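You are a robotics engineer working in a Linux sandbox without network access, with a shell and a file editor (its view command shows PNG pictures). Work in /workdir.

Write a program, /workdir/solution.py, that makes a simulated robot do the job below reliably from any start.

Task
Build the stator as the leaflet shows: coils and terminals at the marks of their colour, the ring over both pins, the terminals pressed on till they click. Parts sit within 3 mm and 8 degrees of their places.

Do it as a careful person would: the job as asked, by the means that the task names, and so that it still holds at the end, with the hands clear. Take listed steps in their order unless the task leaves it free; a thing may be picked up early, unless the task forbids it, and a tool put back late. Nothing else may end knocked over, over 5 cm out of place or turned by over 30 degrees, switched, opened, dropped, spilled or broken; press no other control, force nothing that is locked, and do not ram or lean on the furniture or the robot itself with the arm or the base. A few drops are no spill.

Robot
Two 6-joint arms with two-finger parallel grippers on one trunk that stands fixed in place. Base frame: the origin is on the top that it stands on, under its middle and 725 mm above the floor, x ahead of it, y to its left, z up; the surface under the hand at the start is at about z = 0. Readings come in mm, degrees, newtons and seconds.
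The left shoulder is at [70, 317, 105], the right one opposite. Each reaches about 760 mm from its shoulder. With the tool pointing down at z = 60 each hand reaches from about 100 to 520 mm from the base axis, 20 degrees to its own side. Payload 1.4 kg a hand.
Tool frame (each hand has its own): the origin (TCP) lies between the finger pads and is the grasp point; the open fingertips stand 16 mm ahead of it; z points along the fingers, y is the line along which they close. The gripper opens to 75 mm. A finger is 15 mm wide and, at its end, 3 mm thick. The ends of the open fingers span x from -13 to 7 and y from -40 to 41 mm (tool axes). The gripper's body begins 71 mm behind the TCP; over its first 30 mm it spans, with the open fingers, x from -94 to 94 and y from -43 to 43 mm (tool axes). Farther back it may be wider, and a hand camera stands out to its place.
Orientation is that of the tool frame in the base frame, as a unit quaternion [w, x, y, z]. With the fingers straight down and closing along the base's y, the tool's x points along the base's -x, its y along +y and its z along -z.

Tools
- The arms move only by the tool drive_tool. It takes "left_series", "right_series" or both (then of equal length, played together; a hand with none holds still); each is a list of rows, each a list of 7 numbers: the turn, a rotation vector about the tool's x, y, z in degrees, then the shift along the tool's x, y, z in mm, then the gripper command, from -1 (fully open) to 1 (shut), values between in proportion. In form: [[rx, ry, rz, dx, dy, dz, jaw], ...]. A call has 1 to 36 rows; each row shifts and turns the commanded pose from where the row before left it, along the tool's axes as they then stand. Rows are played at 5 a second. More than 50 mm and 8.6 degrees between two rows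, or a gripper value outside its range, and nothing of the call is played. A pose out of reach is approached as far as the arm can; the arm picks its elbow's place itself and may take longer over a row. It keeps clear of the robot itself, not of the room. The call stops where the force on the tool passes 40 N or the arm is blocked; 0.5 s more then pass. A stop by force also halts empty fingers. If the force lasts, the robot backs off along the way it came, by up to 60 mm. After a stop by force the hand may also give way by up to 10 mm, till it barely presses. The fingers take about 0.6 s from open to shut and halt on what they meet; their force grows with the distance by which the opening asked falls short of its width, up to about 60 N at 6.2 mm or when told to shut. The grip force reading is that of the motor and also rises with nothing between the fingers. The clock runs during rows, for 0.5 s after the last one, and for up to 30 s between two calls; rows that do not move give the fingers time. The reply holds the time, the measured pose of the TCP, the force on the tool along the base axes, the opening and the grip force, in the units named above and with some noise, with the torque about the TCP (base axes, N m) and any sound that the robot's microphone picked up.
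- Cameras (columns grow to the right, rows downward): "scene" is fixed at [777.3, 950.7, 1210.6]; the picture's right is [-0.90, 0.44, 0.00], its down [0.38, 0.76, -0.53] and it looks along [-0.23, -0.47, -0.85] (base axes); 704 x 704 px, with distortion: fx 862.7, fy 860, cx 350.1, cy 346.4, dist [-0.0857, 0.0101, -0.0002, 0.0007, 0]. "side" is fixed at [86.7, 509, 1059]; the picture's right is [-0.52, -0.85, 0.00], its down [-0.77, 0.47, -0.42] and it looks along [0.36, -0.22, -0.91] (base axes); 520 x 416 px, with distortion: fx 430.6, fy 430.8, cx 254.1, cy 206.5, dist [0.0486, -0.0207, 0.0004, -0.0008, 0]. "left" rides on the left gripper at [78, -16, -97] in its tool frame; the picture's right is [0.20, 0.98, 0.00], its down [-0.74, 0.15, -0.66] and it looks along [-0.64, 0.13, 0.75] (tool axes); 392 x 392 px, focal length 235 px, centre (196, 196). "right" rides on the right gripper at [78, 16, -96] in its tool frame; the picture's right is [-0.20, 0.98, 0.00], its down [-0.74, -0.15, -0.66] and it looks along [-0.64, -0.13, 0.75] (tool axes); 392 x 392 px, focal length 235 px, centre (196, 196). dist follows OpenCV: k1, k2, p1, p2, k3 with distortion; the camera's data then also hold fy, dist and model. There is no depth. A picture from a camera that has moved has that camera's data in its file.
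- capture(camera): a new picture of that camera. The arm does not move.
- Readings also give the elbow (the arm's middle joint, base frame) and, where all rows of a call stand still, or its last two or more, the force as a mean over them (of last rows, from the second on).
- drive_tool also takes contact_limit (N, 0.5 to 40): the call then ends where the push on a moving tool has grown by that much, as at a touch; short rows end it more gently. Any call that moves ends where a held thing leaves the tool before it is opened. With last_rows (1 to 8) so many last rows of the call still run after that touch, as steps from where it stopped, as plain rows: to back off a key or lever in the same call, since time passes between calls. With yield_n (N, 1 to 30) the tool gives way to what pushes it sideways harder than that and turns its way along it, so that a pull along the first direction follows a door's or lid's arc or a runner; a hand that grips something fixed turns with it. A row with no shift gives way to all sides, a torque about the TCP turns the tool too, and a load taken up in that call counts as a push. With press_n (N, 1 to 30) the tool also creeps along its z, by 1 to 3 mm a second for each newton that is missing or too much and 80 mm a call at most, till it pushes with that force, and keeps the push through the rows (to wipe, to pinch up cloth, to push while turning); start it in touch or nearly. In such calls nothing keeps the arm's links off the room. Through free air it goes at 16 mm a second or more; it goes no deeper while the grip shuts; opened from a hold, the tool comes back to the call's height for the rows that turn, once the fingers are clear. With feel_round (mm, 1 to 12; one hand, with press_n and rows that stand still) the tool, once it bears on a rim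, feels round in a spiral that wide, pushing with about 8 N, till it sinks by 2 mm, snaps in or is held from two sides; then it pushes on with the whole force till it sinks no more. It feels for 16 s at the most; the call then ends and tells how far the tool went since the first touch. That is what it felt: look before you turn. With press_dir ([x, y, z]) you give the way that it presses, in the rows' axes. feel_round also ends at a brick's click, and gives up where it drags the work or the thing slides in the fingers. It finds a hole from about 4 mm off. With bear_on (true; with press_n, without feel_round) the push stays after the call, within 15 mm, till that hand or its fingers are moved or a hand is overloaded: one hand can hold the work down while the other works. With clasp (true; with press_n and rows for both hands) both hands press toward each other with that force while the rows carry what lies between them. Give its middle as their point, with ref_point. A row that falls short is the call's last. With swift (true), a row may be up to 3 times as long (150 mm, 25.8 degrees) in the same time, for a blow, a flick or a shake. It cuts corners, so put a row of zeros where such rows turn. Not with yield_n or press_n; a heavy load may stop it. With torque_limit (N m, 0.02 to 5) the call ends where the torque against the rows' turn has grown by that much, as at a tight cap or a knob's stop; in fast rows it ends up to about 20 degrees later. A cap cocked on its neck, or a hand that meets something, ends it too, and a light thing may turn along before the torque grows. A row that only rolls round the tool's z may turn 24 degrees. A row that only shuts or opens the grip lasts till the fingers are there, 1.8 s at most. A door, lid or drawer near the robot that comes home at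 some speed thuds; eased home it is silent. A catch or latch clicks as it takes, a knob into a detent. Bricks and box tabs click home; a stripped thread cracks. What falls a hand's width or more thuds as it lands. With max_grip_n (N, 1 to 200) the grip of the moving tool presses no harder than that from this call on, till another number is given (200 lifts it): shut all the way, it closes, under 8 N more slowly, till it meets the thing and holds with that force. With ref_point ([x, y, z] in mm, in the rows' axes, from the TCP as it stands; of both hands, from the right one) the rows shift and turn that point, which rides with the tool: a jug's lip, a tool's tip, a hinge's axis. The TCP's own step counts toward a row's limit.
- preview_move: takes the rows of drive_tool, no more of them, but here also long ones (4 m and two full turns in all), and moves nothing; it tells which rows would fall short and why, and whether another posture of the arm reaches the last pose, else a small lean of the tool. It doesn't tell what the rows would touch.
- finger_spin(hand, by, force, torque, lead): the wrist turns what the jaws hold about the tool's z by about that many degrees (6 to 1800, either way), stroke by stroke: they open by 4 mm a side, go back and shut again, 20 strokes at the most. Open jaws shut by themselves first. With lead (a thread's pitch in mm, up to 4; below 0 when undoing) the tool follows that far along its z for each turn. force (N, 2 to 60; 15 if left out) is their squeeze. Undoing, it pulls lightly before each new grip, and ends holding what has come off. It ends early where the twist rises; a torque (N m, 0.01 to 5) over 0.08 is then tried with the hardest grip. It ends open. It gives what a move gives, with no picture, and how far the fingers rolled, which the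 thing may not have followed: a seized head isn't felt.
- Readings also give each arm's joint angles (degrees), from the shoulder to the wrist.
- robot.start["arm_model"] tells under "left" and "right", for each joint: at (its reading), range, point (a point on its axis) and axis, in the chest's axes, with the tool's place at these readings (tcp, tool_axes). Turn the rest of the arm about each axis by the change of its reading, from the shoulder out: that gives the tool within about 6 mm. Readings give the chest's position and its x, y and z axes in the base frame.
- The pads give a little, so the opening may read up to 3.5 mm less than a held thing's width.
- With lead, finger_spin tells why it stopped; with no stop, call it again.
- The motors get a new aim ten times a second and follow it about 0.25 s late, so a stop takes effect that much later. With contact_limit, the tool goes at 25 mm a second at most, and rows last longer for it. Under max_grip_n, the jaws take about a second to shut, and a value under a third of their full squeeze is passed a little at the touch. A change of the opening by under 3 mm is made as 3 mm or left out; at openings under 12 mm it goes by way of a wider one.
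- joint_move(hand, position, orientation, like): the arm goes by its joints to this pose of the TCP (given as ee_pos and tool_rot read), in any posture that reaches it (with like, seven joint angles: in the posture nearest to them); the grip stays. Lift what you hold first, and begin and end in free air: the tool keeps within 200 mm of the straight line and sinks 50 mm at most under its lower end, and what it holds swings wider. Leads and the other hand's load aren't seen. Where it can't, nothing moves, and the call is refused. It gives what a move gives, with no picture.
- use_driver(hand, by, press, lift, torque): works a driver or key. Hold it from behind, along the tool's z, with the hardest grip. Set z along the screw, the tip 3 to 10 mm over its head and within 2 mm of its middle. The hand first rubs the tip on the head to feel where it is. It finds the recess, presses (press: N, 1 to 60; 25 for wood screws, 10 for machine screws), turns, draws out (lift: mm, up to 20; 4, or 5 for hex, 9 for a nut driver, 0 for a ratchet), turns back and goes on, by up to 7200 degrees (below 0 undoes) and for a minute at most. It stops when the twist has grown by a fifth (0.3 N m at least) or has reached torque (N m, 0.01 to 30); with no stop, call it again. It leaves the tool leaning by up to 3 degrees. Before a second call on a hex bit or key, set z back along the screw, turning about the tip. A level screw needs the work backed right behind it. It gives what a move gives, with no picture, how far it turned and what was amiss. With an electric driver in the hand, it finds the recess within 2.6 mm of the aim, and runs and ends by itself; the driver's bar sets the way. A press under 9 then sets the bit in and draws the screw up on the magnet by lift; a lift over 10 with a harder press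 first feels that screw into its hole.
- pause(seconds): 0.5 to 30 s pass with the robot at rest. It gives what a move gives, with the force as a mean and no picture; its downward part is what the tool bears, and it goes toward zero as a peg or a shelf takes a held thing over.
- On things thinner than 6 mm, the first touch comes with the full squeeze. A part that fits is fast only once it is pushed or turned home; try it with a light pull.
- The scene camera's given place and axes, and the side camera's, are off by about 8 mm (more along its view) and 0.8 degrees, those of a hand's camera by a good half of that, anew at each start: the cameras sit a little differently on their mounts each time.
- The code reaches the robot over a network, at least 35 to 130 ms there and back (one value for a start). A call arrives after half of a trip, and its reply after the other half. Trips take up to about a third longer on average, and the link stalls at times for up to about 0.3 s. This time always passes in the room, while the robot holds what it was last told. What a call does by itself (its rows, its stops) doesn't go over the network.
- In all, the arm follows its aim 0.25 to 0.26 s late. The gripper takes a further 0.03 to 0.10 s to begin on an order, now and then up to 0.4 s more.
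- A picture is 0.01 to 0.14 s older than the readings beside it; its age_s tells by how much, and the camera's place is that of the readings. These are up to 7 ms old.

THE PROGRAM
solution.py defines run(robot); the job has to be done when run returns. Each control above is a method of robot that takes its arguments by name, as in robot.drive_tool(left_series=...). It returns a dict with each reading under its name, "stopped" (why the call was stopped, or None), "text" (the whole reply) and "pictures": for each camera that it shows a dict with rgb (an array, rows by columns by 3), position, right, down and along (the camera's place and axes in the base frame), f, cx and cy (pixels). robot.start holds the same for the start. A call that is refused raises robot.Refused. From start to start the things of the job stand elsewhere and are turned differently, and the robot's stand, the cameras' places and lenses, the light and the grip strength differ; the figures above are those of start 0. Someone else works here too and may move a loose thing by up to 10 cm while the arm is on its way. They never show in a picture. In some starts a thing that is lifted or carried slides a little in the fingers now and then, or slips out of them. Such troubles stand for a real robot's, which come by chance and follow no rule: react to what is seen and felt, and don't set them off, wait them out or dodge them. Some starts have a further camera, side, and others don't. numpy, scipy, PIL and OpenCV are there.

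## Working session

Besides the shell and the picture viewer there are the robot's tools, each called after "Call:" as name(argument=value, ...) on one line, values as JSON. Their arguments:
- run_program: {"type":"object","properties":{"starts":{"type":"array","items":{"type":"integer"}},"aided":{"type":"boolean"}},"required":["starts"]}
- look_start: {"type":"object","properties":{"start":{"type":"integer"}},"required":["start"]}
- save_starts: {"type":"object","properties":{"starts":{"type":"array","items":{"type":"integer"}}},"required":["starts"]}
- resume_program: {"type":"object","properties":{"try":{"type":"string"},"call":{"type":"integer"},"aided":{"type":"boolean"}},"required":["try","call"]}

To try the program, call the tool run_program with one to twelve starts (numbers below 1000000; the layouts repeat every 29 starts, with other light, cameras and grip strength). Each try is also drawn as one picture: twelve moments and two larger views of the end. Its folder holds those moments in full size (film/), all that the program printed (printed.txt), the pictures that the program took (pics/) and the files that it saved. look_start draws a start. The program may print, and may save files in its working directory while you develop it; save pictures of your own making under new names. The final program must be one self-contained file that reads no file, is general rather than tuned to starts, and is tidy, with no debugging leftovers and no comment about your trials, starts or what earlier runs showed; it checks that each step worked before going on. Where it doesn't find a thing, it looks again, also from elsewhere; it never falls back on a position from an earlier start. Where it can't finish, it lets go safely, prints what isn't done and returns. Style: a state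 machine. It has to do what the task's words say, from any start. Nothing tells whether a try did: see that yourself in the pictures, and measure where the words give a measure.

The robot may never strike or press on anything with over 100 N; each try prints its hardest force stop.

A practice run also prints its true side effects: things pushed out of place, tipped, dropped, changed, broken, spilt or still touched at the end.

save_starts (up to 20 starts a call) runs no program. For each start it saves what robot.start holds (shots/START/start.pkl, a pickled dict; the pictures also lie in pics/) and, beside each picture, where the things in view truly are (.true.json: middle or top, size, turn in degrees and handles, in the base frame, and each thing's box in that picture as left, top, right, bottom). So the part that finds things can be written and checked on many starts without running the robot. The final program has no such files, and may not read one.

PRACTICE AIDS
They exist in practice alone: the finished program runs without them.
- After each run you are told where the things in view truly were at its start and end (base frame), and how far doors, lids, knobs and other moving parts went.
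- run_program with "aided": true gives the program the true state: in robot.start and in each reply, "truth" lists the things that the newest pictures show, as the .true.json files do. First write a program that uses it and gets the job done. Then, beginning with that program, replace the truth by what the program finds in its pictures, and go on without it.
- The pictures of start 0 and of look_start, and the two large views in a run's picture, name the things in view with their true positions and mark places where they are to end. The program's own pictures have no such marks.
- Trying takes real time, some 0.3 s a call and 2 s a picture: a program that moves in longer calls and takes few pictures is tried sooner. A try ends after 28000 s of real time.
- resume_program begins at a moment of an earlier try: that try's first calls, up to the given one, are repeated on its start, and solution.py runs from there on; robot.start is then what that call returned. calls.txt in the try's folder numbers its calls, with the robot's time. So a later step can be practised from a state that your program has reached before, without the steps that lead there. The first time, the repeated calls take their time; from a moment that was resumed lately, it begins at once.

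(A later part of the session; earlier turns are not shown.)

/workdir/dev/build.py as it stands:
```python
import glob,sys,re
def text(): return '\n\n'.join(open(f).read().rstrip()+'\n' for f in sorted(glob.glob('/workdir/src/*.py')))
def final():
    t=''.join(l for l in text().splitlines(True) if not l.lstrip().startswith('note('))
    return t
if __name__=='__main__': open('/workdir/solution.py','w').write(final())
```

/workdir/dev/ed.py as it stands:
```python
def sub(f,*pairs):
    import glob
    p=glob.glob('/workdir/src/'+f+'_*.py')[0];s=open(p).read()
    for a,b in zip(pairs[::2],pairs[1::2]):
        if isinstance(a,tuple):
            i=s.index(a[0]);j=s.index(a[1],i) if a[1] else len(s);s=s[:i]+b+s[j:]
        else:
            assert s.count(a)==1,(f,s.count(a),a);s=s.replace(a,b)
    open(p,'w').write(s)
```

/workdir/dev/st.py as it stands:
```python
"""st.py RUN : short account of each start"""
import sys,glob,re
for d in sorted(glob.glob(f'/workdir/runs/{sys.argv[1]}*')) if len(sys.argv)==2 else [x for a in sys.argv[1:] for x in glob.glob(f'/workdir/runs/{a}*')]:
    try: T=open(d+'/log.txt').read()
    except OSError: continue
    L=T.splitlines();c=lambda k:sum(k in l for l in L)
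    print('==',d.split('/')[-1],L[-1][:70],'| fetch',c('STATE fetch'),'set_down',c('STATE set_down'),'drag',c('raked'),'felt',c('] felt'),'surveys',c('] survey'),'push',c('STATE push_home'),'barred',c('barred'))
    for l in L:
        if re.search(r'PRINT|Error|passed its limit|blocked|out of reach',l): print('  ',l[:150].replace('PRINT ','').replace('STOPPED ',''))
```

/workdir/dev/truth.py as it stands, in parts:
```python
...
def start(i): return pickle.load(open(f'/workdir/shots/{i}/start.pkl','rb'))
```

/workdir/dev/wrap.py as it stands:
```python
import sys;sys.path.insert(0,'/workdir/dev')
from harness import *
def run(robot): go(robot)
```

```bash
cd /workdir/dev; python3 -c "
from ed import sub
sub('k','PATIENCE = 60','PATIENCE = 90')"; cd ..; python3 dev/autowrap.py; python3 dev/build.py && python3 dev/lint.py; cp solution.py dev/final_040.py; diff dev/final_037.py solution.py | head -150; ls runs | sed 's/.*start//' | sort -n | uniq | awk '$1>100' | tr '\n' ' '
```

```text
no docstring: ['__init__', '__init__', '__init__', '__init__', '__init__', '__init__']
763a764,766
>         for line in lines:
>             if "leant on" in line:
>                 print("Warning:", line)
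1108a1112,1116
>     def wall(self):
>         """The bench's back wall, with x into it. It stands square to the housing's plate, behind the leaflet."""
>         behind = bearing(-(inverse(self.housing) @ self.leaflet)[:3, 0])
>         return self.housing @ turn(90 * round(behind / 90) * Z) @ shift(450 * X)
> 
1214a1223,1227
> def mast_depth(x, y, z):
>     """How deep points lie in the robot's mast, which leans back from its foot and widens into a head."""
>     return 24 + (z - 560).clip(0, 80) - np.sqrt((x + 0.35 * (z - 95).clip(0, 455)) ** 2 + y ** 2)
> 
> 
1216c1229
<     """The heights of all that stands on the bench, grown sideways by three margins."""
---
>     """The heights of all that stands on the bench, and the robot's mast, grown sideways by three margins."""
1218c1231
<     MARGINS = (2, 8, 16)
---
>     MARGINS = (0, 2, 8, 16)
1226c1239
<         blocks += [cylinder(53, 0, 47), cylinder(40, 0, 110), cylinder(28, 0, 900), *world.idle_arm]
---
>         blocks += [cylinder(53, 0, 47), cylinder(40, 0, 110), *world.idle_arm]
1231a1245
>             blocks += [apply(world.wall(), box(0, 900, -1500, 1500, 0, 900))]
1240,1241c1254,1255
<         self.maps = [heights] + [cv2.dilate(heights, cv2.getStructuringElement(cv2.MORPH_ELLIPSE, (margin + 1,) * 2))
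<                                  for margin in self.MARGINS]
---
>         self.maps = [cv2.dilate(heights, cv2.getStructuringElement(cv2.MORPH_ELLIPSE, (margin + 1,) * 2))
>                      for margin in self.MARGINS]
1248c1262,1264
<         return (self.maps[level][rows, columns] - world[..., 2, :]).max(-1)
---
>         x, y, z = np.moveaxis(world, -2, 0)
>         return np.maximum((self.maps[level][rows, columns] - z).max(-1),
>                           mast_depth(x, y, z).max(-1) + self.MARGINS[level])
1281c1297,1300
< LINK_POINTS = {2: tube([0, 0, 0], [245, 0, 60], 40), 3: tube([0, 0, 20], [0, 0, -95], 40)}
---
> # The forearm, and the wrist with the motor that stands out from it.
> LINK_POINTS = {2: np.vstack([tube([0, 0, 0], [40, 0, 60], 40), tube([40, 0, 60], [245, 0, 60], 36)]),
>                3: np.vstack([tube([0, 0, 20], [0, 0, -95], 38), tube([40, 0, -74], [100, 0, -74], 36),
>                              tube([99, 0, -74], [100, 0, -74], 16)])}
1328c1347,1348
< # A height that clears even the parts that aren't known, and the shoulder, elbow and wrist angles of some high postures.
---
> # A height that clears even the parts that aren't known, and the shoulder, elbow and wrist angles of some high postures,
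> # of which the first takes the least room.
1330c1350
< FOLDS = np.array([[-14, 106, 84], [4, 88, 84], [-15, 85, 70], [-10, 60, 80]])
---
> FOLDS = np.array([[-28, 105, 86], [-14, 106, 84], [4, 88, 84], [-15, 85, 70], [-10, 60, 80]])
1587a1608
>     """The parts of an arm that stands still, grown by what its readings may be off."""
1590c1611,1613
<     return [apply(links[link], own) for link, own in points.items()] + [apply(arm.hand_pose(arm.aim), hand_points(40))]
---
>     hand = apply(arm.hand_pose(arm.aim), hand_points(round(arm.span)))
>     hand = np.vstack([hand + polar(12, angle, 8) for angle in range(0, 360, 90)])
>     return [apply(links[link], own) for link, own in points.items()] + [hand]
1912c1935
< PATIENCE = 60
---
> PATIENCE = 90
1922c1945
<         self.arm = self.worker = None
---
>         self.arm = self.idle = self.worker = None
1960c1983
<         """Finds the housing roughly, gives the work to the nearer arm and swings the other away."""
---
>         """Finds the housing roughly, and gives the work to the nearer arm."""
1971,1973c1994,1995
<         self.arm, idle = sorted(self.arms, key=lambda arm: norm(arm.base - world.housing[:3, 3]))
<         idle.drive([np.array([50 * np.sign(idle.base[1]), *FOLDS[0], 0, 0])])
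<         world.stand, world.idle_arm = self.arm.base, idle_blocks(idle)
---
>         self.arm, self.idle = sorted(self.arms, key=lambda arm: norm(arm.base - world.housing[:3, 3]))
>         world.stand, world.idle_arm = self.arm.base, idle_blocks(self.idle)
1993a2016,2025
>         return self.swing_aside
> 
>     def swing_aside(self):
>         """Swings the idle arm away from the work, as far as wall and leaflet leave it room."""
>         world, idle = self.world, self.idle
>         world.idle_arm = []
>         line = np.linspace(idle.aim, [50 * np.sign(idle.base[1]), *FOLDS[0], 0, 0], 20)
>         depths = travel_depths(idle, Obstacles(world), line[1:], idle.span, None).max(-1)
>         idle.drive([line[np.argmax(np.r_[depths, 1] > 0)]])
>         world.idle_arm = idle_blocks(idle)
122 123 130 133 142 144 145 146 147 148 150 153 158 164 166 171 
```

Call:
run_program(starts=[174,175,176,177,178,179,180,181,182,183])

```text
start 174: the program ran to its end; ended at 1304 s after 966 calls; force stops 0; side effects: none; picture: runs/040_start174/film.png
truly, at the start (base frame, mm): red coil middle [561.0, 357.0, 31.0], turned -138.0 degrees; red coil middle [329.0, 60.0, 26.0], turned 68.0 degrees; yellow coil middle [508.0, 310.0, 31.0], turned -138.0 degrees; yellow coil middle [236.0, 152.0, 26.0], turned -135.0 degrees; blue coil middle [527.0, 394.0, 31.0], turned -138.0 degrees; blue coil middle [235.0, -16.0, 26.0], turned -165.0 degrees; red coil middle [103.0, 109.0, 31.0], turned -136.0 degrees; red coil middle [356.0, 447.0, 26.0], turned 112.0 degrees; yellow coil middle [137.0, 73.0, 31.0], turned -136.0 degrees; yellow coil middle [594.0, 319.0, 31.0], turned -138.0 degrees; blue coil middle [188.0, 121.0, 31.0], turned -136.0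 degrees; blue coil middle [542.0, 273.0, 31.0], turned -138.0 degrees; connection ring middle [679.0, 470.0, 13.0], turned -90.0 degrees; red terminal middle [186.0, -57.0, 8.0], turned -178.0 degrees; yellow terminal middle [108.0, -88.0, 8.0], turned -98.0 degrees; blue terminal middle [341.0, -110.0, 8.0], turned -56.0 degrees
truly, at the end (base frame, mm): red coil middle [354.0, 147.0, 46.0], turned -105.0 degrees; red coil middle [405.0, 235.0, 46.0], turned 46.0 degrees; yellow coil middle [382.0, 147.0, 46.0], turned -75.0 degrees; yellow coil middle [331.0, 235.0, 46.0], turned 135.0 degrees; blue coil middle [418.0, 211.0, 46.0], turned 15.0 degrees; blue coil middle [317.0, 211.0, 46.0], turned 164.0 degrees; red coil middle [331.0, 161.0, 46.0], turned -136.0 degrees; red coil middle [382.0, 249.0, 46.0], turned 75.0 degrees; yellow coil middle [405.0, 161.0, 46.0], turned -44.0 degrees; yellow coil middle [353.0, 248.0, 46.0], turned 103.0 degrees; blue coil middle [418.0, 184.0, 46.0], turned -14.0 degrees; blue coil middle [317.0, 185.0, 46.0], turned -165.0 degrees; connection ring middle [372.0, 202.0, 84.0], turned -135.0 degrees; red terminal middle [363.0, 248.0, 99.0], turned -92.0 degrees; yellow terminal middle [332.0, 234.0, 99.0], turned 93.0 degrees; blue terminal middle [317.0, 202.0, 99.0], turned 79.0 degrees
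Trouble in pick_up: the red coil has slipped out
Trouble in pick_up: the blue coil has slipped out
The stator is built.

start 175: the program ran to its end; ended at 1248 s after 922 calls; force stops 0; side effects: none; picture: runs/040_start175/film.png
truly, at the start (base frame, mm): red coil middle [606.0, 327.0, 31.0], turned -143.0 degrees; red coil middle [326.0, 46.0, 26.0], turned 81.0 degrees; yellow coil middle [425.0, 374.0, 18.0], turned -101.0 degrees; yellow coil middle [162.0, 134.0, 31.0], turned -137.0 degrees; blue coil middle [576.0, 366.0, 31.0], turned -143.0 degrees; blue coil middle [305.0, -61.0, 26.0], turned 76.0 degrees; red coil middle [111.0, 86.0, 31.0], turned -137.0 degrees; red coil middle [280.0, 380.0, 26.0], turned -35.0 degrees; yellow coil middle [146.0, 50.0, 31.0], turned -137.0 degrees; yellow coil middle [636.0, 287.0, 31.0], turned -143.0 degrees; blue coil middle [197.0, 98.0, 31.0], turned -137.0 degrees; blue coil middle [581.0, 244.0, 31.0], turned -143.0 degrees; connection ring middle [725.0, 479.0, 13.0], turned 76.0 degrees; red terminal middle [27.0, 127.0, 8.0], turned 119.0 degrees; yellow terminal middle [147.0, -48.0, 8.0], turned 169.0 degrees; blue terminal middle [283.0, -161.0, 8.0], turned 118.0 degrees
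truly, at the end (base frame, mm): red coil middle [405.0, 236.0, 46.0], turned 44.0 degrees; red coil middle [381.0, 249.0, 46.0], turned 75.0 degrees; yellow coil middle [382.0, 147.0, 46.0], turned -75.0 degrees; yellow coil middle [405.0, 161.0, 46.0], turned -45.0 degrees; blue coil middle [418.0, 212.0, 46.0], turned 15.0 degrees; blue coil middle [419.0, 184.0, 46.0], turned -15.0 degrees; red coil middle [354.0, 147.0, 46.0], turned -105.0 degrees; red coil middle [331.0, 161.0, 46.0], turned -135.0 degrees; yellow coil middle [331.0, 235.0, 46.0], turned 135.0 degrees; yellow coil middle [355.0, 249.0, 46.0], turned 106.0 degrees; blue coil middle [317.0, 212.0, 46.0], turned 166.0 degrees; blue coil middle [317.0, 185.0, 46.0], turned -163.0 degrees; connection ring middle [372.0, 202.0, 84.0], turned -135.0 degrees; red terminal middle [363.0, 248.0, 99.0], turned -79.0 degrees; yellow terminal middle [331.0, 233.0, 99.0], turned -149.0 degrees; blue terminal middle [317.0, 202.0, 99.0], turned 172.0 degrees
The stator is built.

start 176: the program ran to its end; ended at 1142 s after 870 calls; force stops 0; side effects: none; picture: runs/040_start176/film.png
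truly, at the start (base frame, mm): red coil middle [477.0, 426.0, 31.0], turned -124.0 degrees; red coil middle [269.0, 7.0, 31.0], turned -128.0 degrees; yellow coil middle [438.0, 368.0, 31.0], turned -124.0 degrees; yellow coil middle [138.0, 213.0, 26.0], turned -52.0 degrees; blue coil middle [435.0, 454.0, 31.0], turned -124.0 degrees; blue coil middle [226.0, -48.0, 31.0], turned -128.0 degrees; red coil middle [91.0, 3.0, 27.0], turned -54.0 degrees; red coil middle [396.0, 396.0, 31.0], turned -124.0 degrees; yellow coil middle [187.0, -17.0, 31.0], turned -128.0 degrees; yellow coil middle [623.0, 294.0, 26.0], turned 142.0 degrees; blue coil middle [230.0, 38.0, 31.0], turned -128.0 degrees; blue coil middle [518.0, 283.0, 26.0], turned 137.0 degrees; connection ring middle [703.0, 471.0, 13.0], turned 88.0 degrees; red terminal middle [105.0, 107.0, 8.0], turned -105.0 degrees; yellow terminal middle [130.0, -134.0, 8.0], turned -165.0 degrees; blue terminal middle [240.0, -178.0, 8.0], turned 98.0 degrees
truly, at the end (base frame, mm): red coil middle [381.0, 249.0, 46.0], turned 74.0 degrees; red coil middle [354.0, 148.0, 46.0], turned -106.0 degrees; yellow coil middle [382.0, 147.0, 46.0], turned -76.0 degrees; yellow coil middle [354.0, 248.0, 46.0], turned 105.0 degrees; blue coil middle [419.0, 184.0, 46.0], turned -15.0 degrees; blue coil middle [317.0, 185.0, 46.0], turned -164.0 degrees; red coil middle [405.0, 236.0, 46.0], turned 45.0 degrees; red coil middle [331.0, 161.0, 46.0], turned -135.0 degrees; yellow coil middle [405.0, 161.0, 46.0], turned -45.0 degrees; yellow coil middle [331.0, 235.0, 46.0], turned 136.0 degrees; blue coil middle [317.0, 212.0, 46.0], turned 165.0 degrees; blue coil middle [418.0, 212.0, 46.0], turned 14.0 degrees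; connection ring middle [373.0, 203.0, 84.0], turned -135.0 degrees; red terminal middle [364.0, 249.0, 99.0], turned 98.0 degrees; yellow terminal middle [332.0, 235.0, 99.0], turned -126.0 degrees; blue terminal middle [317.0, 203.0, 99.0], turned -144.0 degrees
Trouble in set_down: the arm was stopped on its way
The stator is built.

start 177: the program ran to its end; ended at 1037 s after 799 calls; force stops 0; side effects: none; picture: runs/040_start177/film.png
truly, at the start (base frame, mm): red coil middle [281.0, -66.0, 31.0], turned -88.0 degrees; red coil middle [386.0, -473.0, 31.0], turned -76.0 degrees; yellow coil middle [283.0, -136.0, 31.0], turned -88.0 degrees; yellow coil middle [290.0, -498.0, 31.0], turned -76.0 degrees; blue coil middle [231.0, -67.0, 31.0], turned -88.0 degrees; blue coil middle [404.0, -541.0, 31.0], turned -76.0 degrees; red coil middle [151.0, -456.0, 26.0], turned -168.0 degrees; red coil middle [233.0, -137.0, 31.0], turned -88.0 degrees; yellow coil middle [355.0, -554.0, 31.0], turned -76.0 degrees; yellow coil middle [427.0, -44.0, 26.0], turned 89.0 degrees; blue coil middle [338.0, -486.0, 31.0], turned -76.0 degrees; blue coil middle [426.0, -151.0, 26.0], turned 1.0 degrees; connection ring middle [363.0, 209.0, 13.0], turned -81.0 degrees; red terminal middle [63.0, -544.0, 8.0], turned -1.0 degrees; yellow terminal middle [339.0, -717.0, 8.0], turned 30.0 degrees; blue terminal middle [403.0, -659.0, 8.0], turned 11.0 degrees
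truly, at the end (base frame, mm): red coil middle [320.0, -353.0, 46.0], turned -90.0 degrees; red coil middle [294.0, -254.0, 46.0], turned 120.0 degrees; yellow coil middle [267.0, -300.0, 46.0], turned -179.0 degrees; yellow coil middle [373.0, -300.0, 46.0], turned 0.0 degrees; blue coil middle [366.0, -274.0, 46.0], turned 30.0 degrees; blue coil middle [346.0, -254.0, 46.0], turned 60.0 degrees; red coil middle [319.0, -247.0, 46.0], turned 89.0 degrees; red coil middle [346.0, -346.0, 46.0], turned -60.0 degrees; yellow coil middle [366.0, -326.0, 46.0], turned -30.0 degrees; yellow coil middle [275.0, -273.0, 46.0], turned 152.0 degrees; blue coil middle [275.0, -326.0, 46.0], turned -150.0 degrees; blue coil middle [294.0, -346.0, 46.0], turned -120.0 degrees; connection ring middle [320.0, -293.0, 84.0], turned -90.0 degrees; red terminal middle [281.0, -267.0, 99.0], turned 124.0 degrees; yellow terminal middle [269.0, -299.0, 99.0], turned -58.0 degrees; blue terminal middle [281.0, -332.0, 99.0], turned -76.0 degrees
The stator is built.

start 178: the program ran to its end; ended at 997 s after 743 calls; force stops 0; side effects: none; picture: runs/040_start178/film.png
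truly, at the start (base frame, mm): red coil middle [285.0, -58.0, 31.0], turned -90.0 degrees; red coil middle [492.0, -419.0, 26.0], turned -75.0 degrees; yellow coil middle [285.0, -128.0, 31.0], turned -90.0 degrees; yellow coil middle [181.0, -485.0, 31.0], turned -95.0 degrees; blue coil middle [235.0, -58.0, 31.0], turned -90.0 degrees; blue coil middle [391.0, -468.0, 26.0], turned 146.0 degrees; red coil middle [175.0, -554.0, 31.0], turned -95.0 degrees; red coil middle [235.0, -128.0, 31.0], turned -90.0 degrees; yellow coil middle [225.0, -559.0, 31.0], turned -95.0 degrees; yellow coil middle [448.0, -12.0, 26.0], turned 140.0 degrees; blue coil middle [231.0, -489.0, 31.0], turned -95.0 degrees; blue coil middle [335.0, -128.0, 31.0], turned -90.0 degrees; connection ring middle [293.0, 140.0, 13.0], turned -156.0 degrees; red terminal middle [142.0, -654.0, 8.0], turned -10.0 degrees; yellow terminal middle [360.0, -562.0, 8.0], turned 55.0 degrees; blue terminal middle [370.0, -619.0, 8.0], turned -126.0 degrees
truly, at the end (base frame, mm): red coil middle [320.0, -352.0, 46.0], turned -89.0 degrees; red coil middle [320.0, -247.0, 46.0], turned 90.0 degrees; yellow coil middle [268.0, -300.0, 46.0], turned -180.0 degrees; yellow coil middle [373.0, -299.0, 46.0], turned -1.0 degrees; blue coil middle [294.0, -345.0, 46.0], turned -120.0 degrees; blue coil middle [365.0, -274.0, 46.0], turned 30.0 degrees; red coil middle [294.0, -255.0, 46.0], turned 120.0 degrees; red coil middle [346.0, -345.0, 46.0], turned -59.0 degrees; yellow coil middle [366.0, -326.0, 46.0], turned -30.0 degrees; yellow coil middle [275.0, -273.0, 46.0], turned 151.0 degrees; blue coil middle [275.0, -326.0, 46.0], turned -150.0 degrees; blue coil middle [346.0, -255.0,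 46.0], turned 60.0 degrees; connection ring middle [320.0, -293.0, 84.0], turned -90.0 degrees; red terminal middle [281.0, -268.0, 99.0], turned -70.0 degrees; yellow terminal middle [269.0, -300.0, 99.0], turned -92.0 degrees; blue terminal middle [281.0, -333.0, 99.0], turned -62.0 degrees
Trouble in fetch: the yellow terminal isn't where it was
The stator is built.

start 179: the program ran to its end; ended at 1786 s after 1406 calls; force stops 0; side effects: none; picture: runs/040_start179/film.png
truly, at the start (base frame, mm): red coil middle [174.0, -64.0, 31.0], turned -45.0 degrees; red coil middle [555.0, -298.0, 26.0], turned 37.0 degrees; yellow coil middle [224.0, -113.0, 31.0], turned -45.0 degrees; yellow coil middle [404.0, -396.0, 31.0], turned -46.0 degrees; blue coil middle [139.0, -99.0, 31.0], turned -45.0 degrees; blue coil middle [612.0, -349.0, 26.0], turned 116.0 degrees; red coil middle [453.0, -446.0, 31.0], turned -46.0 degrees; red coil middle [112.0, -193.0, 26.0], turned 123.0 degrees; yellow coil middle [489.0, -411.0, 31.0], turned -46.0 degrees; yellow coil middle [378.0, -31.0, 26.0], turned -13.0 degrees; blue coil middle [440.0, -361.0, 31.0], turned -46.0 degrees; blue coil middle [259.0, -77.0, 31.0], turned -45.0 degrees; connection ring middle [93.0, 113.0, 13.0], turned 38.0 degrees; red terminal middle [521.0, -579.0, 8.0], turned -28.0 degrees; yellow terminal middle [616.0, -532.0, 8.0], turned 177.0 degrees; blue terminal middle [800.0, -377.0, 8.0], turned 87.0 degrees
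truly, at the end (base frame, mm): red coil middle [330.0, -161.0, 46.0], turned 134.0 degrees; red coil middle [317.0, -184.0, 46.0], turned 165.0 degrees; yellow coil middle [404.0, -161.0, 46.0], turned 45.0 degrees; yellow coil middle [331.0, -235.0, 46.0], turned -135.0 degrees; blue coil middle [354.0, -248.0, 46.0], turned -105.0 degrees; blue coil middle [382.0, -147.0, 46.0], turned 75.0 degrees; red coil middle [405.0, -235.0, 46.0], turned -45.0 degrees; red coil middle [418.0, -212.0, 46.0], turned -15.0 degrees; yellow coil middle [419.0, -185.0, 46.0], turned 16.0 degrees; yellow coil middle [317.0, -211.0, 46.0], turned -165.0 degrees; blue coil middle [382.0, -248.0, 46.0], turned -75.0 degrees; blue coil middle [354.0, -147.0, 46.0], turned 105.0 degrees; connection ring middle [363.0, -193.0, 84.0], turned -45.0 degrees; red terminal middle [317.0, -202.0, 99.0], turned 169.0 degrees; yellow terminal middle [332.0, -234.0, 99.0], turned 102.0 degrees; blue terminal middle [364.0, -249.0, 99.0], turned 8.0 degrees
Trouble in insert_coil: the blue coil has slipped out
Trouble in insert_coil: the blue coil has slipped out
Trouble in set_down: the blue coil isn't where it was
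Trouble in make_room: something is under the fingers
Trouble in make_room: something is under the fingers
Trouble in fetch: the blue terminal isn't where it was
Trouble in fetch: the blue terminal isn't where it was
Trouble in make_room: the blue terminal isn't where it was
Trouble in make_room: the blue terminal isn't where it was
Trouble in fetch: the blue terminal isn't where it was
Trouble in fetch: the blue terminal isn't where it was
Trouble in make_room: the blue terminal isn't where it was
Trouble in make_room: the blue terminal isn't where it was
Trouble in make_room: the blue terminal isn't where it was
Trouble in fetch: the blue terminal isn't where it was
Trouble in fetch: the blue terminal isn't where it was
Trouble in make_room: something is under the fingers
Trouble in fetch: the blue terminal isn't where it was
Trouble in fetch: the blue terminal isn't where it was
Trouble in set_down: the blue terminal isn't where it was
The stator is built.

start 180: the program ran to its end; ended at 1489 s after 1067 calls; force stops 0; side effects: none; picture: runs/040_start180/film.png
truly, at the start (base frame, mm): red coil middle [193.0, 101.0, 31.0], turned 45.0 degrees; red coil middle [454.0, 433.0, 31.0], turned 45.0 degrees; yellow coil middle [242.0, 150.0, 31.0], turned 45.0 degrees; yellow coil middle [517.0, 186.0, 26.0], turned 25.0 degrees; blue coil middle [228.0, 65.0, 31.0], turned 45.0 degrees; blue coil middle [504.0, 483.0, 31.0], turned 45.0 degrees; red coil middle [640.0, 356.0, 26.0], turned -90.0 degrees; red coil middle [342.0, 50.0, 26.0], turned -105.0 degrees; yellow coil middle [539.0, 447.0, 31.0], turned 45.0 degrees; yellow coil middle [126.0, 207.0, 26.0], turned 117.0 degrees; blue coil middle [490.0, 398.0, 31.0],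 turned 45.0 degrees; blue coil middle [187.0, 276.0, 26.0], turned 25.0 degrees; connection ring middle [174.0, -118.0, 13.0], turned 108.0 degrees; red terminal middle [684.0, 394.0, 8.0], turned 180.0 degrees; yellow terminal middle [628.0, 471.0, 8.0], turned -174.0 degrees; blue terminal middle [420.0, 532.0, 8.0], turned 176.0 degrees
truly, at the end (base frame, mm): red coil middle [353.0, 348.0, 46.0], turned 75.0 degrees; red coil middle [377.0, 335.0, 46.0], turned 45.0 degrees; yellow coil middle [302.0, 334.0, 46.0], turned 135.0 degrees; yellow coil middle [326.0, 348.0, 46.0], turned 105.0 degrees; blue coil middle [390.0, 283.0, 46.0], turned -15.0 degrees; blue coil middle [289.0, 311.0, 46.0], turned 165.0 degrees; red coil middle [303.0, 260.0, 46.0], turned -136.0 degrees; red coil middle [326.0, 246.0, 46.0], turned -105.0 degrees; yellow coil middle [353.0, 246.0, 46.0], turned -75.0 degrees; yellow coil middle [377.0, 259.0, 46.0], turned -45.0 degrees; blue coil middle [389.0, 310.0, 46.0], turned 15.0 degrees; blue coil middle [289.0, 284.0, 46.0], turned -164.0 degrees; connection ring middle [334.0, 292.0, 84.0], turned 45.0 degrees; red terminal middle [344.0, 246.0, 99.0], turned -78.0 degrees; yellow terminal middle [375.0, 260.0, 99.0], turned -121.0 degrees; blue terminal middle [390.0, 292.0, 99.0], turned -152.0 degrees
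Trouble in insert_coil: the yellow coil has slipped out
Trouble in pick_up: the blue coil has slipped out
Trouble in insert_coil: the blue coil has slipped out
The stator is built.

start 181: the program ran to its end; ended at 1025 s after 789 calls; force stops 0; side effects: none; picture: runs/040_start181/film.png
truly, at the start (base frame, mm): red coil middle [185.0, -57.0, 31.0], turned -90.0 degrees; red coil middle [345.0, -362.0, 26.0], turned 128.0 degrees; yellow coil middle [174.0, -177.0, 27.0], turned 173.0 degrees; yellow coil middle [52.0, -509.0, 18.0], turned 155.0 degrees; blue coil middle [87.0, 9.0, 26.0], turned 156.0 degrees; blue coil middle [398.0, -525.0, 26.0], turned -21.0 degrees; red coil middle [48.0, -466.0, 26.0], turned 106.0 degrees; red coil middle [93.0, -147.0, 27.0], turned 38.0 degrees; yellow coil middle [185.0, -548.0, 31.0], turned -90.0 degrees; yellow coil middle [346.0, -39.0, 26.0], turned 85.0 degrees; blue coil middle [185.0, -478.0, 31.0], turned -90.0 degrees; blue coil middle [306.0, -154.0, 26.0], turned -178.0 degrees; connection ring middle [197.0, 166.0, 13.0], turned -56.0 degrees; red terminal middle [11.0, -530.0, 8.0], turned -8.0 degrees; yellow terminal middle [151.0, -728.0, 8.0], turned -74.0 degrees; blue terminal middle [342.0, -672.0, 8.0], turned 44.0 degrees
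truly, at the end (base frame, mm): red coil middle [246.0, -346.0, 46.0], turned -60.0 degrees; red coil middle [220.0, -248.0, 46.0], turned 90.0 degrees; yellow coil middle [175.0, -274.0, 46.0], turned 150.0 degrees; yellow coil middle [167.0, -300.0, 46.0], turned -180.0 degrees; blue coil middle [194.0, -346.0, 46.0], turned -120.0 degrees; blue coil middle [246.0, -255.0, 46.0], turned 60.0 degrees; red coil middle [220.0, -352.0, 46.0], turned -89.0 degrees; red coil middle [194.0, -255.0, 46.0], turned 121.0 degrees; yellow coil middle [273.0, -300.0, 46.0], turned 0.0 degrees; yellow coil middle [265.0, -326.0, 46.0], turned -31.0 degrees; blue coil middle [175.0, -326.0, 46.0], turned -150.0 degrees; blue coil middle [266.0, -274.0, 46.0], turned 31.0 degrees; connection ring middle [220.0, -293.0, 84.0], turned -90.0 degrees; red terminal middle [181.0, -267.0, 99.0], turned 17.0 degrees; yellow terminal middle [169.0, -299.0, 99.0], turned -20.0 degrees; blue terminal middle [181.0, -332.0, 99.0], turned 125.0 degrees
Trouble in fetch: the blue coil isn't where it was
The stator is built.

start 182: the program ran to its end; ended at 1129 s after 835 calls; force stops 0; side effects: none; picture: runs/040_start182/film.png
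truly, at the start (base frame, mm): red coil middle [484.0, 466.0, 31.0], turned -125.0 degrees; red coil middle [410.0, 37.0, 26.0], turned 100.0 degrees; yellow coil middle [444.0, 409.0, 31.0], turned -125.0 degrees; yellow coil middle [131.0, 149.0, 31.0], turned -137.0 degrees; blue coil middle [443.0, 495.0, 31.0], turned -125.0 degrees; blue coil middle [331.0, -46.0, 26.0], turned -22.0 degrees; red coil middle [31.0, 118.0, 26.0], turned 51.0 degrees; red coil middle [403.0, 438.0, 31.0], turned -125.0 degrees; yellow coil middle [114.0, 64.0, 31.0], turned -137.0 degrees; yellow coil middle [610.0, 382.0, 26.0], turned -46.0 degrees; blue coil middle [165.0, 112.0, 31.0], turned -137.0 degrees; blue coil middle [537.0, 380.0, 27.0], turned 129.0 degrees; connection ring middle [672.0, 568.0, 13.0], turned -34.0 degrees; red terminal middle [-33.0, 116.0, 8.0], turned 45.0 degrees; yellow terminal middle [67.0, -102.0, 8.0], turned -7.0 degrees; blue terminal middle [240.0, -26.0, 8.0], turned 157.0 degrees
truly, at the end (base frame, mm): red coil middle [353.0, 148.0, 46.0], turned -103.0 degrees; red coil middle [405.0, 235.0, 46.0], turned 45.0 degrees; yellow coil middle [381.0, 147.0, 46.0], turned -74.0 degrees; yellow coil middle [330.0, 235.0, 46.0], turned 134.0 degrees; blue coil middle [317.0, 185.0, 46.0], turned -164.0 degrees; blue coil middle [418.0, 184.0, 46.0], turned -15.0 degrees; red coil middle [381.0, 249.0, 46.0], turned 75.0 degrees; red coil middle [330.0, 161.0, 46.0], turned -134.0 degrees; yellow coil middle [405.0, 161.0, 46.0], turned -45.0 degrees; yellow coil middle [354.0, 249.0, 46.0], turned 105.0 degrees; blue coil middle [317.0, 211.0, 46.0], turned 165.0 degrees; blue coil middle [419.0, 212.0, 46.0], turned 15.0 degrees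; connection ring middle [372.0, 202.0, 84.0], turned -135.0 degrees; red terminal middle [363.0, 248.0, 99.0], turned 15.0 degrees; yellow terminal middle [331.0, 233.0, 99.0], turned 32.0 degrees; blue terminal middle [317.0, 202.0, 99.0], turned -146.0 degrees
The stator is built.

start 183: the program ran to its end; ended at 1221 s after 964 calls; force stops 0; side effects: none; picture: runs/040_start183/film.png
truly, at the start (base frame, mm): red coil middle [147.0, 46.0, 26.0], turned -163.0 degrees; red coil middle [508.0, -291.0, 31.0], turned -44.0 degrees; yellow coil middle [200.0, -131.0, 31.0], turned -49.0 degrees; yellow coil middle [271.0, -388.0, 26.0], turned -124.0 degrees; blue coil middle [116.0, -111.0, 31.0], turned -49.0 degrees; blue coil middle [558.0, -340.0, 31.0], turned -44.0 degrees; red coil middle [489.0, -412.0, 31.0], turned -44.0 degrees; red coil middle [162.0, -164.0, 31.0], turned -49.0 degrees; yellow coil middle [523.0, -376.0, 31.0], turned -44.0 degrees; yellow coil middle [212.0, 144.0, 26.0], turned -10.0 degrees; blue coil middle [473.0, -327.0, 31.0], turned -44.0 degrees; blue coil middle [403.0, -26.0, 26.0], turned -34.0 degrees; connection ring middle [48.0, 122.0, 13.0], turned -45.0 degrees; red terminal middle [359.0, -471.0, 8.0], turned 108.0 degrees; yellow terminal middle [424.0, -455.0, 8.0], turned 138.0 degrees; blue terminal middle [633.0, -391.0, 8.0], turned -143.0 degrees
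truly, at the end (base frame, mm): red coil middle [317.0, -185.0, 46.0], turned 164.0 degrees; red coil middle [405.0, -235.0, 46.0], turned -45.0 degrees; yellow coil middle [331.0, -235.0, 46.0], turned -135.0 degrees; yellow coil middle [405.0, -160.0, 46.0], turned 45.0 degrees; blue coil middle [354.0, -249.0, 46.0], turned -105.0 degrees; blue coil middle [381.0, -147.0, 46.0], turned 76.0 degrees; red coil middle [418.0, -212.0, 46.0], turned -15.0 degrees; red coil middle [330.0, -161.0, 46.0], turned 134.0 degrees; yellow coil middle [418.0, -184.0, 46.0], turned 13.0 degrees; yellow coil middle [317.0, -211.0, 46.0], turned -165.0 degrees; blue coil middle [381.0, -249.0, 46.0], turned -75.0 degrees; blue coil middle [354.0, -147.0, 46.0], turned 105.0 degrees; connection ring middle [363.0, -193.0, 84.0], turned -45.0 degrees; red terminal middle [317.0, -203.0, 99.0], turned -54.0 degrees; yellow terminal middle [332.0, -235.0, 99.0], turned 168.0 degrees; blue terminal middle [364.0, -249.0, 99.0], turned 154.0 degrees
Trouble in fetch: the blue coil isn't where it was
Trouble in pick_up: something is under the fingers
Trouble in pick_up: the ring has slipped out
Trouble in set_down: the red terminal has slipped out
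Trouble in set_down: the blue terminal has slipped out
The stator is built.
```

```bash
cd /workdir; cmp solution.py dev/final_040.py && echo same; cp dev/wrap.py solution.py; ls runs/040_start176 runs/040_start176/pics | head -20; awk '{print $NF}' runs/040_start176/calls.txt | cut -c1 | tr -d '\n' | fold -w 200; echo; head -3 runs/040_start176/calls.txt
```

```text
same
runs/040_start176:
calls.txt
film
film.png
pics
printed.txt
solution.py

runs/040_start176/pics:
000_left.json
000_left.png
000_right.json
000_right.png
000_scene.json
000_scene.png
000_side.json
000_side.png
005_scene.json
005_scene.png
006_side.json
pdpdccpdcpdcpdcpdpdcpdcpdcpdcpdcpdcpdcpdcpdcccpdcpdcpdcpdcpdpdddpdcjpdcpdcpddpdcjpdcpdcpdpdddpdcjpdcpddpddcpddpdcjpdcpdpddpdcjpdcpdpddpddcjpdcpdpdddpdcjpdcpdcddpddpdcjpdcpdcpdpddddpdcjpdcpdpddpddcjpdc
pdpdddpdcjpdcpdpdpdcdpddpdcjpdcpdpddddpdcjpdcpdcdddpddpdcjpdcpdpdddpdcjpdcpddpdpdcpdpddpdcjpdcpdcpdpddddpdcjpdcpdpddpddcjpdcpdpdddpdcjpdcpdcpddpdcjpdcpdcpdpdddpdcjpdcpdpddpddcjpdcpdpdddpdcjpdcpddpddcp
ddpdcjpdcpdpdddpdcjpdcpddpddcpddpddpdcjpdcpdpddddpdcjpdcpdpddcpdpddpdcjpdcpdpdddpdcjpdcpdddpdpdcddpddpdcjpdcpdpddpdcjpdcpddpdpdcdpddpdcjpdcpdcpdcpdcdddddpdpdpdpddpdjpdcpdcpdpddpdcjpdcpdpddpddcjpdcpdpd
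ddpdcjpdcpddcpddpdcjpdcpdpddddpdcjpdcpdpddpddcjpdcpdpdddpdcjpdcpdcdpdddddcpddddddpdcjpdcpdpddddpdcjpdpdcjpdcpdpddpddcjdcpdpddpdcjpdcpdddpddcpdcpdpdddpdcjpdcpdcpdddddpdcjpdcpdcpdpddddpdcjpdcpdpddpddcjp
dcpdpdddpdcjpdcpdpddpddcjpdcpdpdddpdcjpdcpdcpdddddcdpdddddpdcjpdcpdcpd
1 0.1 s preview_move
2 2.2 s drive_tool
3 2.4 s preview_move
```

Call:
run_program(starts=[176,179])

```text
start 176: the program ran to its end; ended at 1084 s after 833 calls; force stops 0; side effects: none; picture: runs/041_start176/film.png
truly, at the start (base frame, mm): red coil middle [477.0, 426.0, 31.0], turned -124.0 degrees; red coil middle [269.0, 7.0, 31.0], turned -128.0 degrees; yellow coil middle [438.0, 368.0, 31.0], turned -124.0 degrees; yellow coil middle [138.0, 213.0, 26.0], turned -52.0 degrees; blue coil middle [435.0, 454.0, 31.0], turned -124.0 degrees; blue coil middle [226.0, -48.0, 31.0], turned -128.0 degrees; red coil middle [91.0, 3.0, 27.0], turned -54.0 degrees; red coil middle [396.0, 396.0, 31.0], turned -124.0 degrees; yellow coil middle [187.0, -17.0, 31.0], turned -128.0 degrees; yellow coil middle [623.0, 294.0, 26.0], turned 142.0 degrees; blue coil middle [230.0, 38.0, 31.0], turned -128.0 degrees; blue coil middle [518.0, 283.0, 26.0], turned 137.0 degrees; connection ring middle [703.0, 471.0, 13.0], turned 88.0 degrees; red terminal middle [105.0, 107.0, 8.0], turned -105.0 degrees; yellow terminal middle [130.0, -134.0, 8.0], turned -165.0 degrees; blue terminal middle [240.0, -178.0, 8.0], turned 98.0 degrees
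truly, at the end (base frame, mm): red coil middle [381.0, 249.0, 46.0], turned 75.0 degrees; red coil middle [353.0, 147.0, 46.0], turned -103.0 degrees; yellow coil middle [382.0, 147.0, 46.0], turned -76.0 degrees; yellow coil middle [354.0, 249.0, 46.0], turned 105.0 degrees; blue coil middle [419.0, 185.0, 46.0], turned -15.0 degrees; blue coil middle [317.0, 185.0, 46.0], turned -163.0 degrees; red coil middle [404.0, 236.0, 46.0], turned 44.0 degrees; red coil middle [330.0, 161.0, 46.0], turned -135.0 degrees; yellow coil middle [405.0, 161.0, 46.0], turned -45.0 degrees; yellow coil middle [331.0, 235.0, 46.0], turned 136.0 degrees; blue coil middle [317.0, 212.0, 46.0], turned 165.0 degrees; blue coil middle [418.0, 212.0, 46.0], turned 15.0 degrees; connection ring middle [373.0, 203.0, 84.0], turned -135.0 degrees; red terminal middle [364.0, 249.0, 99.0], turned 93.0 degrees; yellow terminal middle [332.0, 234.0, 99.0], turned 52.0 degrees; blue terminal middle [317.0, 203.0, 99.0], turned -167.0 degrees

start 179: the program ran to its end; ended at 1367 s after 1079 calls; force stops 0; side effects: none; picture: runs/041_start179/film.png
truly, at the start (base frame, mm): red coil middle [174.0, -64.0, 31.0], turned -45.0 degrees; red coil middle [555.0, -298.0, 26.0], turned 37.0 degrees; yellow coil middle [224.0, -113.0, 31.0], turned -45.0 degrees; yellow coil middle [404.0, -396.0, 31.0], turned -46.0 degrees; blue coil middle [139.0, -99.0, 31.0], turned -45.0 degrees; blue coil middle [612.0, -349.0, 26.0], turned 116.0 degrees; red coil middle [453.0, -446.0, 31.0], turned -46.0 degrees; red coil middle [112.0, -193.0, 26.0], turned 123.0 degrees; yellow coil middle [489.0, -411.0, 31.0], turned -46.0 degrees; yellow coil middle [378.0,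 -31.0, 26.0], turned -13.0 degrees; blue coil middle [440.0, -361.0, 31.0], turned -46.0 degrees; blue coil middle [259.0, -77.0, 31.0], turned -45.0 degrees; connection ring middle [93.0, 113.0, 13.0], turned 38.0 degrees; red terminal middle [521.0, -579.0, 8.0], turned -28.0 degrees; yellow terminal middle [616.0, -532.0, 8.0], turned 177.0 degrees; blue terminal middle [800.0, -377.0, 8.0], turned 87.0 degrees
truly, at the end (base frame, mm): red coil middle [330.0, -161.0, 46.0], turned 134.0 degrees; red coil middle [317.0, -184.0, 46.0], turned 165.0 degrees; yellow coil middle [331.0, -235.0, 46.0], turned -135.0 degrees; yellow coil middle [405.0, -160.0, 46.0], turned 45.0 degrees; blue coil middle [354.0, -249.0, 46.0], turned -106.0 degrees; blue coil middle [382.0, -147.0, 46.0], turned 75.0 degrees; red coil middle [405.0, -235.0, 46.0], turned -44.0 degrees; red coil middle [419.0, -211.0, 46.0], turned -15.0 degrees; yellow coil middle [419.0, -185.0, 46.0], turned 15.0 degrees; yellow coil middle [317.0, -212.0, 46.0], turned -165.0 degrees; blue coil middle [382.0, -249.0, 46.0], turned -76.0 degrees; blue coil middle [354.0, -147.0, 46.0], turned 105.0 degrees; connection ring middle [362.0, -193.0, 84.0], turned -45.0 degrees; red terminal middle [316.0, -202.0, 99.0], turned 167.0 degrees; yellow terminal middle [331.0, -233.0, 99.0], turned 139.0 degrees; blue terminal middle [363.0, -248.0, 99.0], turned -27.0 degrees
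```

```bash
cd /workdir; python3 - <<'E'
import re
L=[l.split() for l in open('runs/040_start176/calls.txt')];s=''.join(l[-1][0] for l in L)
for m in re.finditer('cjpdpdcj',s): print([' '.join(l) for l in L[m.start():m.end()]])
E
cat > solution.py <<'E'
def run(robot): print(robot.start["text"])
E
cd dev; python3 st.py 041; grep -E "drag |raked|PRINT|take blue terminal|survey" ../runs/041_start179/log.txt | awk -F'[][ ]' '$2>800' | cut -c1-150 | head -50
```

```text
['698 922.1 s capture', '699 923.3 s joint_move', '700 923.5 s preview_move', '701 924.6 s drive_tool', '702 924.7 s preview_move', '703 926.5 s drive_tool', '704 926.6 s capture', '705 927.8 s joint_move']
== 041_start176 [833 1084s p146] end real 689 cpu 156 | fetch 26 set_down 9 drag 4 felt 0 surveys 2 push 0 barred 2
   [831 1078s p146] The stator is built.
== 041_start179 [1079 1367s p190] end real 862 cpu 217 | fetch 41 set_down 10 drag 18 felt 3 surveys 6 push 0 barred 0
   [289 381s p60] Trouble in fetch: the yellow coil isn't where it was
   [766 973s p141] Trouble in make_room: there is no way to take the blue terminal
   [802 1020s p146] Trouble in make_room: the blue terminal isn't where it was
   [806 1025s p147] Trouble in fetch: the blue terminal isn't where it was
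   [814 1036s p149] Trouble in make_room: the blue terminal isn't where it was
   [819 1040s p150] Trouble in make_room: the blue terminal isn't where it was
   [832 1054s p155] Trouble in make_room: the blue terminal isn't where it was
   [836 1060s p156] Trouble in fetch: the blue terminal isn't where it was
   [871 1108s p161] Trouble in make_room: there is no way to take the blue terminal
   [1025 1299s p179] Trouble in set_down: the blue terminal isn't where it was
   [1077 1361s p190] The stator is built.
[802 1020s p146] PRINT Trouble in make_room: the blue terminal isn't where it was
[806 1025s p147] PRINT Trouble in fetch: the blue terminal isn't where it was
[811 1029s p148] drag blue terminal [ 729.4 -363.5    7.6] [-65.6  24.4   0. ] [ 747.  -372.7   17.1] [-1.9 69.7 36.  23.7 -2.8 85.5]
[814 1036s p149] PRINT Trouble in make_room: the blue terminal isn't where it was
[816 1038s p149] drag blue terminal [ 767.  -370.3    7.6] [-65.5  24.7   0. ] [ 777.  -379.6   19.8] [-5.1 73.6 32.3 11.6  7.7 63. ]
[819 1040s p150] PRINT Trouble in make_room: the blue terminal isn't where it was
[821 1044s p150] STATE survey
[826 1050s p153] survey [ 740. -364.    0.] 16 16
[829 1052s p154] drag blue terminal [ 761.1 -366.6    7.6] [-65.6  24.4   0. ] [ 780.3 -375.6   19.5] [ -8.   74.1  32.7  14.8  -6.2 -96.4]
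[832 1054s p155] PRINT Trouble in make_room: the blue terminal isn't where it was
[836 1060s p156] PRINT Trouble in fetch: the blue terminal isn't where it was
[841 1063s p157] drag blue terminal [ 741.7 -367.2    7.6] [-69.7   6.9   0. ] [ 766.2 -371.1   16. ] [-3.8 71.1 36.3 18.1  6.  93.2]
[844 1070s p158] drag blue terminal [ 758.6 -371.1    7.6] [-65.4  24.9   0. ] [ 780.6 -381.3   19.5] [ -8.4  74.6  31.5  15.4  -6.2 -96.4]
[854 1090s p158]   raked [-22.2   7.9  -2.1   0.1   0.6   0.2] [ 8.8 -1.6 -0.3]
[856 1092s p158]   raked [-43.7  13.6   4.4  -0.1  -0.1  -0.1] [ 2.  -0.2 -0.8]
[858 1093s p158]   raked [-68.2  25.2  -7.    0.1   0.9   0.2] [ 2.5 -0.6 -0.6]
[868 1101s p160] drag blue terminal [ 773.1 -366.6    7.6] [-69.7   6.5   0. ] [ 790.4 -370.    20.3] [-3.8 74.7 34.2  8.5  6.8 92.4]
[871 1108s p161] PRINT Trouble in make_room: there is no way to take the blue terminal
[876 1117s p162] drag blue terminal [ 771.9 -369.2    7.6] [-69.7   6.8   0. ] [ 789.2 -372.7   19.7] [-4.  74.2 35.3  7.9  6.8 92.4]
[879 1124s p163] drag blue terminal [ 783.3 -366.9    3.6] [-65.7  24.3   0. ] [ 801.4 -375.5   17.2] [ -7.6  78.1  31.5   3.9  -7.1 -95.7]
[887 1142s p163]   raked [-19.    7.6  -4.8  -0.3  -0.2   0.1] [ 6.2 -1.7 -1. ]
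[889 1143s p163]   raked [-41.3  12.7   3.2  -0.5  -0.7  -0.6] [ 7.  -1.4 -0.3]
[891 1145s p163]   raked [-61.4  19.3   5.2  -0.6  -1.5  -0.7] [ 2.2 -0.7  0.2]
[901 1152s p165] drag blue terminal [ 751.6 -365.6    7.6] [-65.6  24.4   0. ] [ 776.2 -377.7   15.3] [-2.2 75.5 30.7 15.2 -2.9 86. ]
[904 1159s p166] drag blue terminal [ 760.2 -362.3    3.8] [-65.7  24.    0. ] [ 782.3 -372.3   15.3] [ -7.7  75.3  31.1  15.1  -6.2 -96.4]
[913 1174s p166]   raked [-21.6   5.3  -5.6   0.   -0.    0.1] [ 4.9  0.  -1. ]
[915 1175s p166]   raked [-41.8  10.1   5.8  -0.3  -0.9  -0.1] [ 6.9 -1.4 -0.2]
[917 1177s p166]   raked [-58.9  15.6   8.3  -0.3  -2.4  -0.8] [ 5.2 -1.8  0.1]
[924 1182s p167] drag blue terminal [ 733.7 -359.7    7.6] [-69.7   6.2   0. ] [ 753.  -362.8   17.1] [-3.1 69.1 37.2 23.3  5.5 93.5]
[927 1190s p168] drag blue terminal [ 737.7 -359.6    7.6] [-65.8  24.    0. ] [ 763.3 -370.7   16. ] [ -7.9  69.7  39.3  16.7  -5.6 -96.6]
[937 1205s p168]   raked [-23.4   8.3  -0.1   0.    0.5   0.1] [ 5.  -0.9  0.1]
[939 1206s p168]   raked [-43.8  13.7   4.8  -0.2  -0.1   0. ] [ 3.6 -1.7  0.8]
[941 1208s p168]   raked [-60.8  20.3   9.   -0.4  -1.8  -0.5] [ 6.1 -1.8  0.6]
[948 1213s p169] drag blue terminal [ 710.7 -353.8    7.6] [-65.9  23.6   0. ] [ 727.4 -361.3   18.4] [ -7.9  68.4  33.5  35.9  -4.4 -97.4]
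[951 1216s p170] drag blue terminal [ 713.9 -351.3    7.6] [-66.   23.4   0. ] [ 732.4 -361.4   17.4] [ -9.7  68.1  36.6  28.8   3.4 -88.1]
[961 1226s p170]   raked [-20.6   6.1   3.3  -0.1  -0.5   0.1] [ 5.  -0.4  0.9]
[963 1227s p170]   raked [-39.   12.7   6.1  -0.3  -1.7  -0.2] [ 2.2 -0.8  1.1]
[965 1229s p170]   raked [-55.3  18.5   8.1  -0.5  -3.3  -0.4] [ 2.8 -0.2  1. ]
[972 1234s p171] take blue terminal [ 681.8 -343.3    7.6] [1. 0. 0.] -13.67 34.96 0.19 grasp 25 None 16.66 [ 63.   14.5 -53.4 -72.8 -13.9  68.1]
[975 1239s p172] take blue terminal [ 682.4 -340.8    7.6] [ 1.  0. -0.] -16.13 25.16 0.38 grasp 25 None 15.07 [ 0.6  2.3  0.   0.  -0.   1.7]
[998 1265s p175] take blue terminal [ 313.3 -490.1    7.6] [1. 0. 0.] -147.55 30.02 0.44 grasp 4 None 7.35 [ -4.4  11.4   2.2 -48.3  12.4  85.6]
[1002 1272s p176] take blue terminal [ 314.1 -493.2    7.6] [1. 0. 0.] -136.08 32.16 0.55 grasp 4 None 5.77 [ 0.9 -3.2  0.1  0.   0.  -0.1]
[1025 1299s p179] PRINT Trouble in set_down: the blue terminal isn't where it was
[1027 1302s p179] STATE survey
[1033 1306s p182] survey [ 260. -388.    0.] 16 16
[1033 1306s p182] take blue terminal [ 259.7 -387.    14. ] [ 0. -0.  1.] -0.17 24.58 0.19 grasp 1 0 0.51 [ 17.3 -33.7 -43.2  24.2   5.2   1.2]
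[1036 1308s p183] take blue terminal [ 260.1 -386.    14. ] [0. 0. 1.] 4.78 33.90 0.32 grasp 1 0 -1.00 [ 0.4  1.  -0.   0.1  0.  -5.1]
[1077 1361s p190] PRINT The stator is built.
```

Call:
resume_program(try="040_start176", call=701)

```text
start 176: the program ran to its end; ended at 925 s after 0 calls; force stops 0; side effects: sg red is still touched; picture: runs/042_start176/film.png
truly, at the start (base frame, mm): red coil middle [477.0, 426.0, 31.0], turned -124.0 degrees; red coil middle [269.0, 7.0, 31.0], turned -128.0 degrees; yellow coil middle [438.0, 368.0, 31.0], turned -124.0 degrees; yellow coil middle [138.0, 213.0, 26.0], turned -52.0 degrees; blue coil middle [435.0, 454.0, 31.0], turned -124.0 degrees; blue coil middle [226.0, -48.0, 31.0], turned -128.0 degrees; red coil middle [91.0, 3.0, 27.0], turned -54.0 degrees; red coil middle [396.0, 396.0, 31.0], turned -124.0 degrees; yellow coil middle [187.0, -17.0, 31.0], turned -128.0 degrees; yellow coil middle [623.0, 294.0, 26.0], turned 142.0 degrees; blue coil middle [230.0, 38.0, 31.0], turned -128.0 degrees; blue coil middle [518.0, 283.0, 26.0], turned 137.0 degrees; connection ring middle [703.0, 471.0, 13.0], turned 88.0 degrees; red terminal middle [105.0, 107.0, 8.0], turned -105.0 degrees; yellow terminal middle [130.0, -134.0, 8.0], turned -165.0 degrees; blue terminal middle [240.0, -178.0, 8.0], turned 98.0 degrees
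truly, at the end (base frame, mm): red coil middle [381.0, 249.0, 46.0], turned 74.0 degrees; red coil middle [354.0, 148.0, 46.0], turned -106.0 degrees; yellow coil middle [382.0, 147.0, 46.0], turned -76.0 degrees; yellow coil middle [354.0, 248.0, 46.0], turned 105.0 degrees; blue coil middle [419.0, 184.0, 46.0], turned -15.0 degrees; blue coil middle [317.0, 185.0, 46.0], turned -164.0 degrees; red coil middle [405.0, 236.0, 46.0], turned 45.0 degrees; red coil middle [331.0, 161.0, 46.0], turned -135.0 degrees; yellow coil middle [405.0, 161.0, 46.0], turned -45.0 degrees; yellow coil middle [331.0, 235.0, 46.0], turned 136.0 degrees; blue coil middle [317.0, 212.0, 46.0], turned 165.0 degrees; blue coil middle [418.0, 212.0, 46.0], turned 14.0 degrees; connection ring middle [373.0, 203.0, 84.0], turned -135.0 degrees; red terminal middle [105.0, 105.0, 73.0], turned -109.0 degrees; yellow terminal middle [332.0, 235.0, 99.0], turned -126.0 degrees; blue terminal middle [240.0, -178.0, 8.0], turned 98.0 degrees
time_s: 924.6
left_ee_pos: [105.9, 108.4, 86.4]
left_tool_rot: [0.24, 0.734, 0.556, -0.307]
left_ft_force: [0.7, -0.1, -1.1]
left_moment: [0.0, 0.01, 0.03]
left_width: 13.9
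left_grasp_force: 52.2
left_joint angles: [57.3, -45.6, 0.0, 148.3, 42.6, 58.0, -38.3]
left_elbow: [-31.1, 441.8, 290.1]
left hand out of reach, approached as far as the arm can: row 2 (row 2: the arm would meet the robot's body; short by 28.0 mm and 0.0 degrees)
right_ee_pos: [155.3, -413.9, 210.4]
right_tool_rot: [0.133, 0.418, 0.896, -0.063]
right_ft_force: [-0.1, 0.6, 0.3]
right_moment: [-0.02, 0.0, -0.01]
right_width: 75.0
right_grasp_force: 0.1
right_joint angles: [-49.9, -27.9, 0.0, 104.6, 86.4, 90.2, 0.1]
right_elbow: [-7.0, -220.9, 338.0]
left joints allow a turn about the tool's z of: [80.0, 0.0]
chest position: [-0.1, 0.1, 105.1]
chest axes: [[1.0, 0.0, 0.0], [0.0, 1.0, 0.0], [0.0, 0.0, 1.0]]
```

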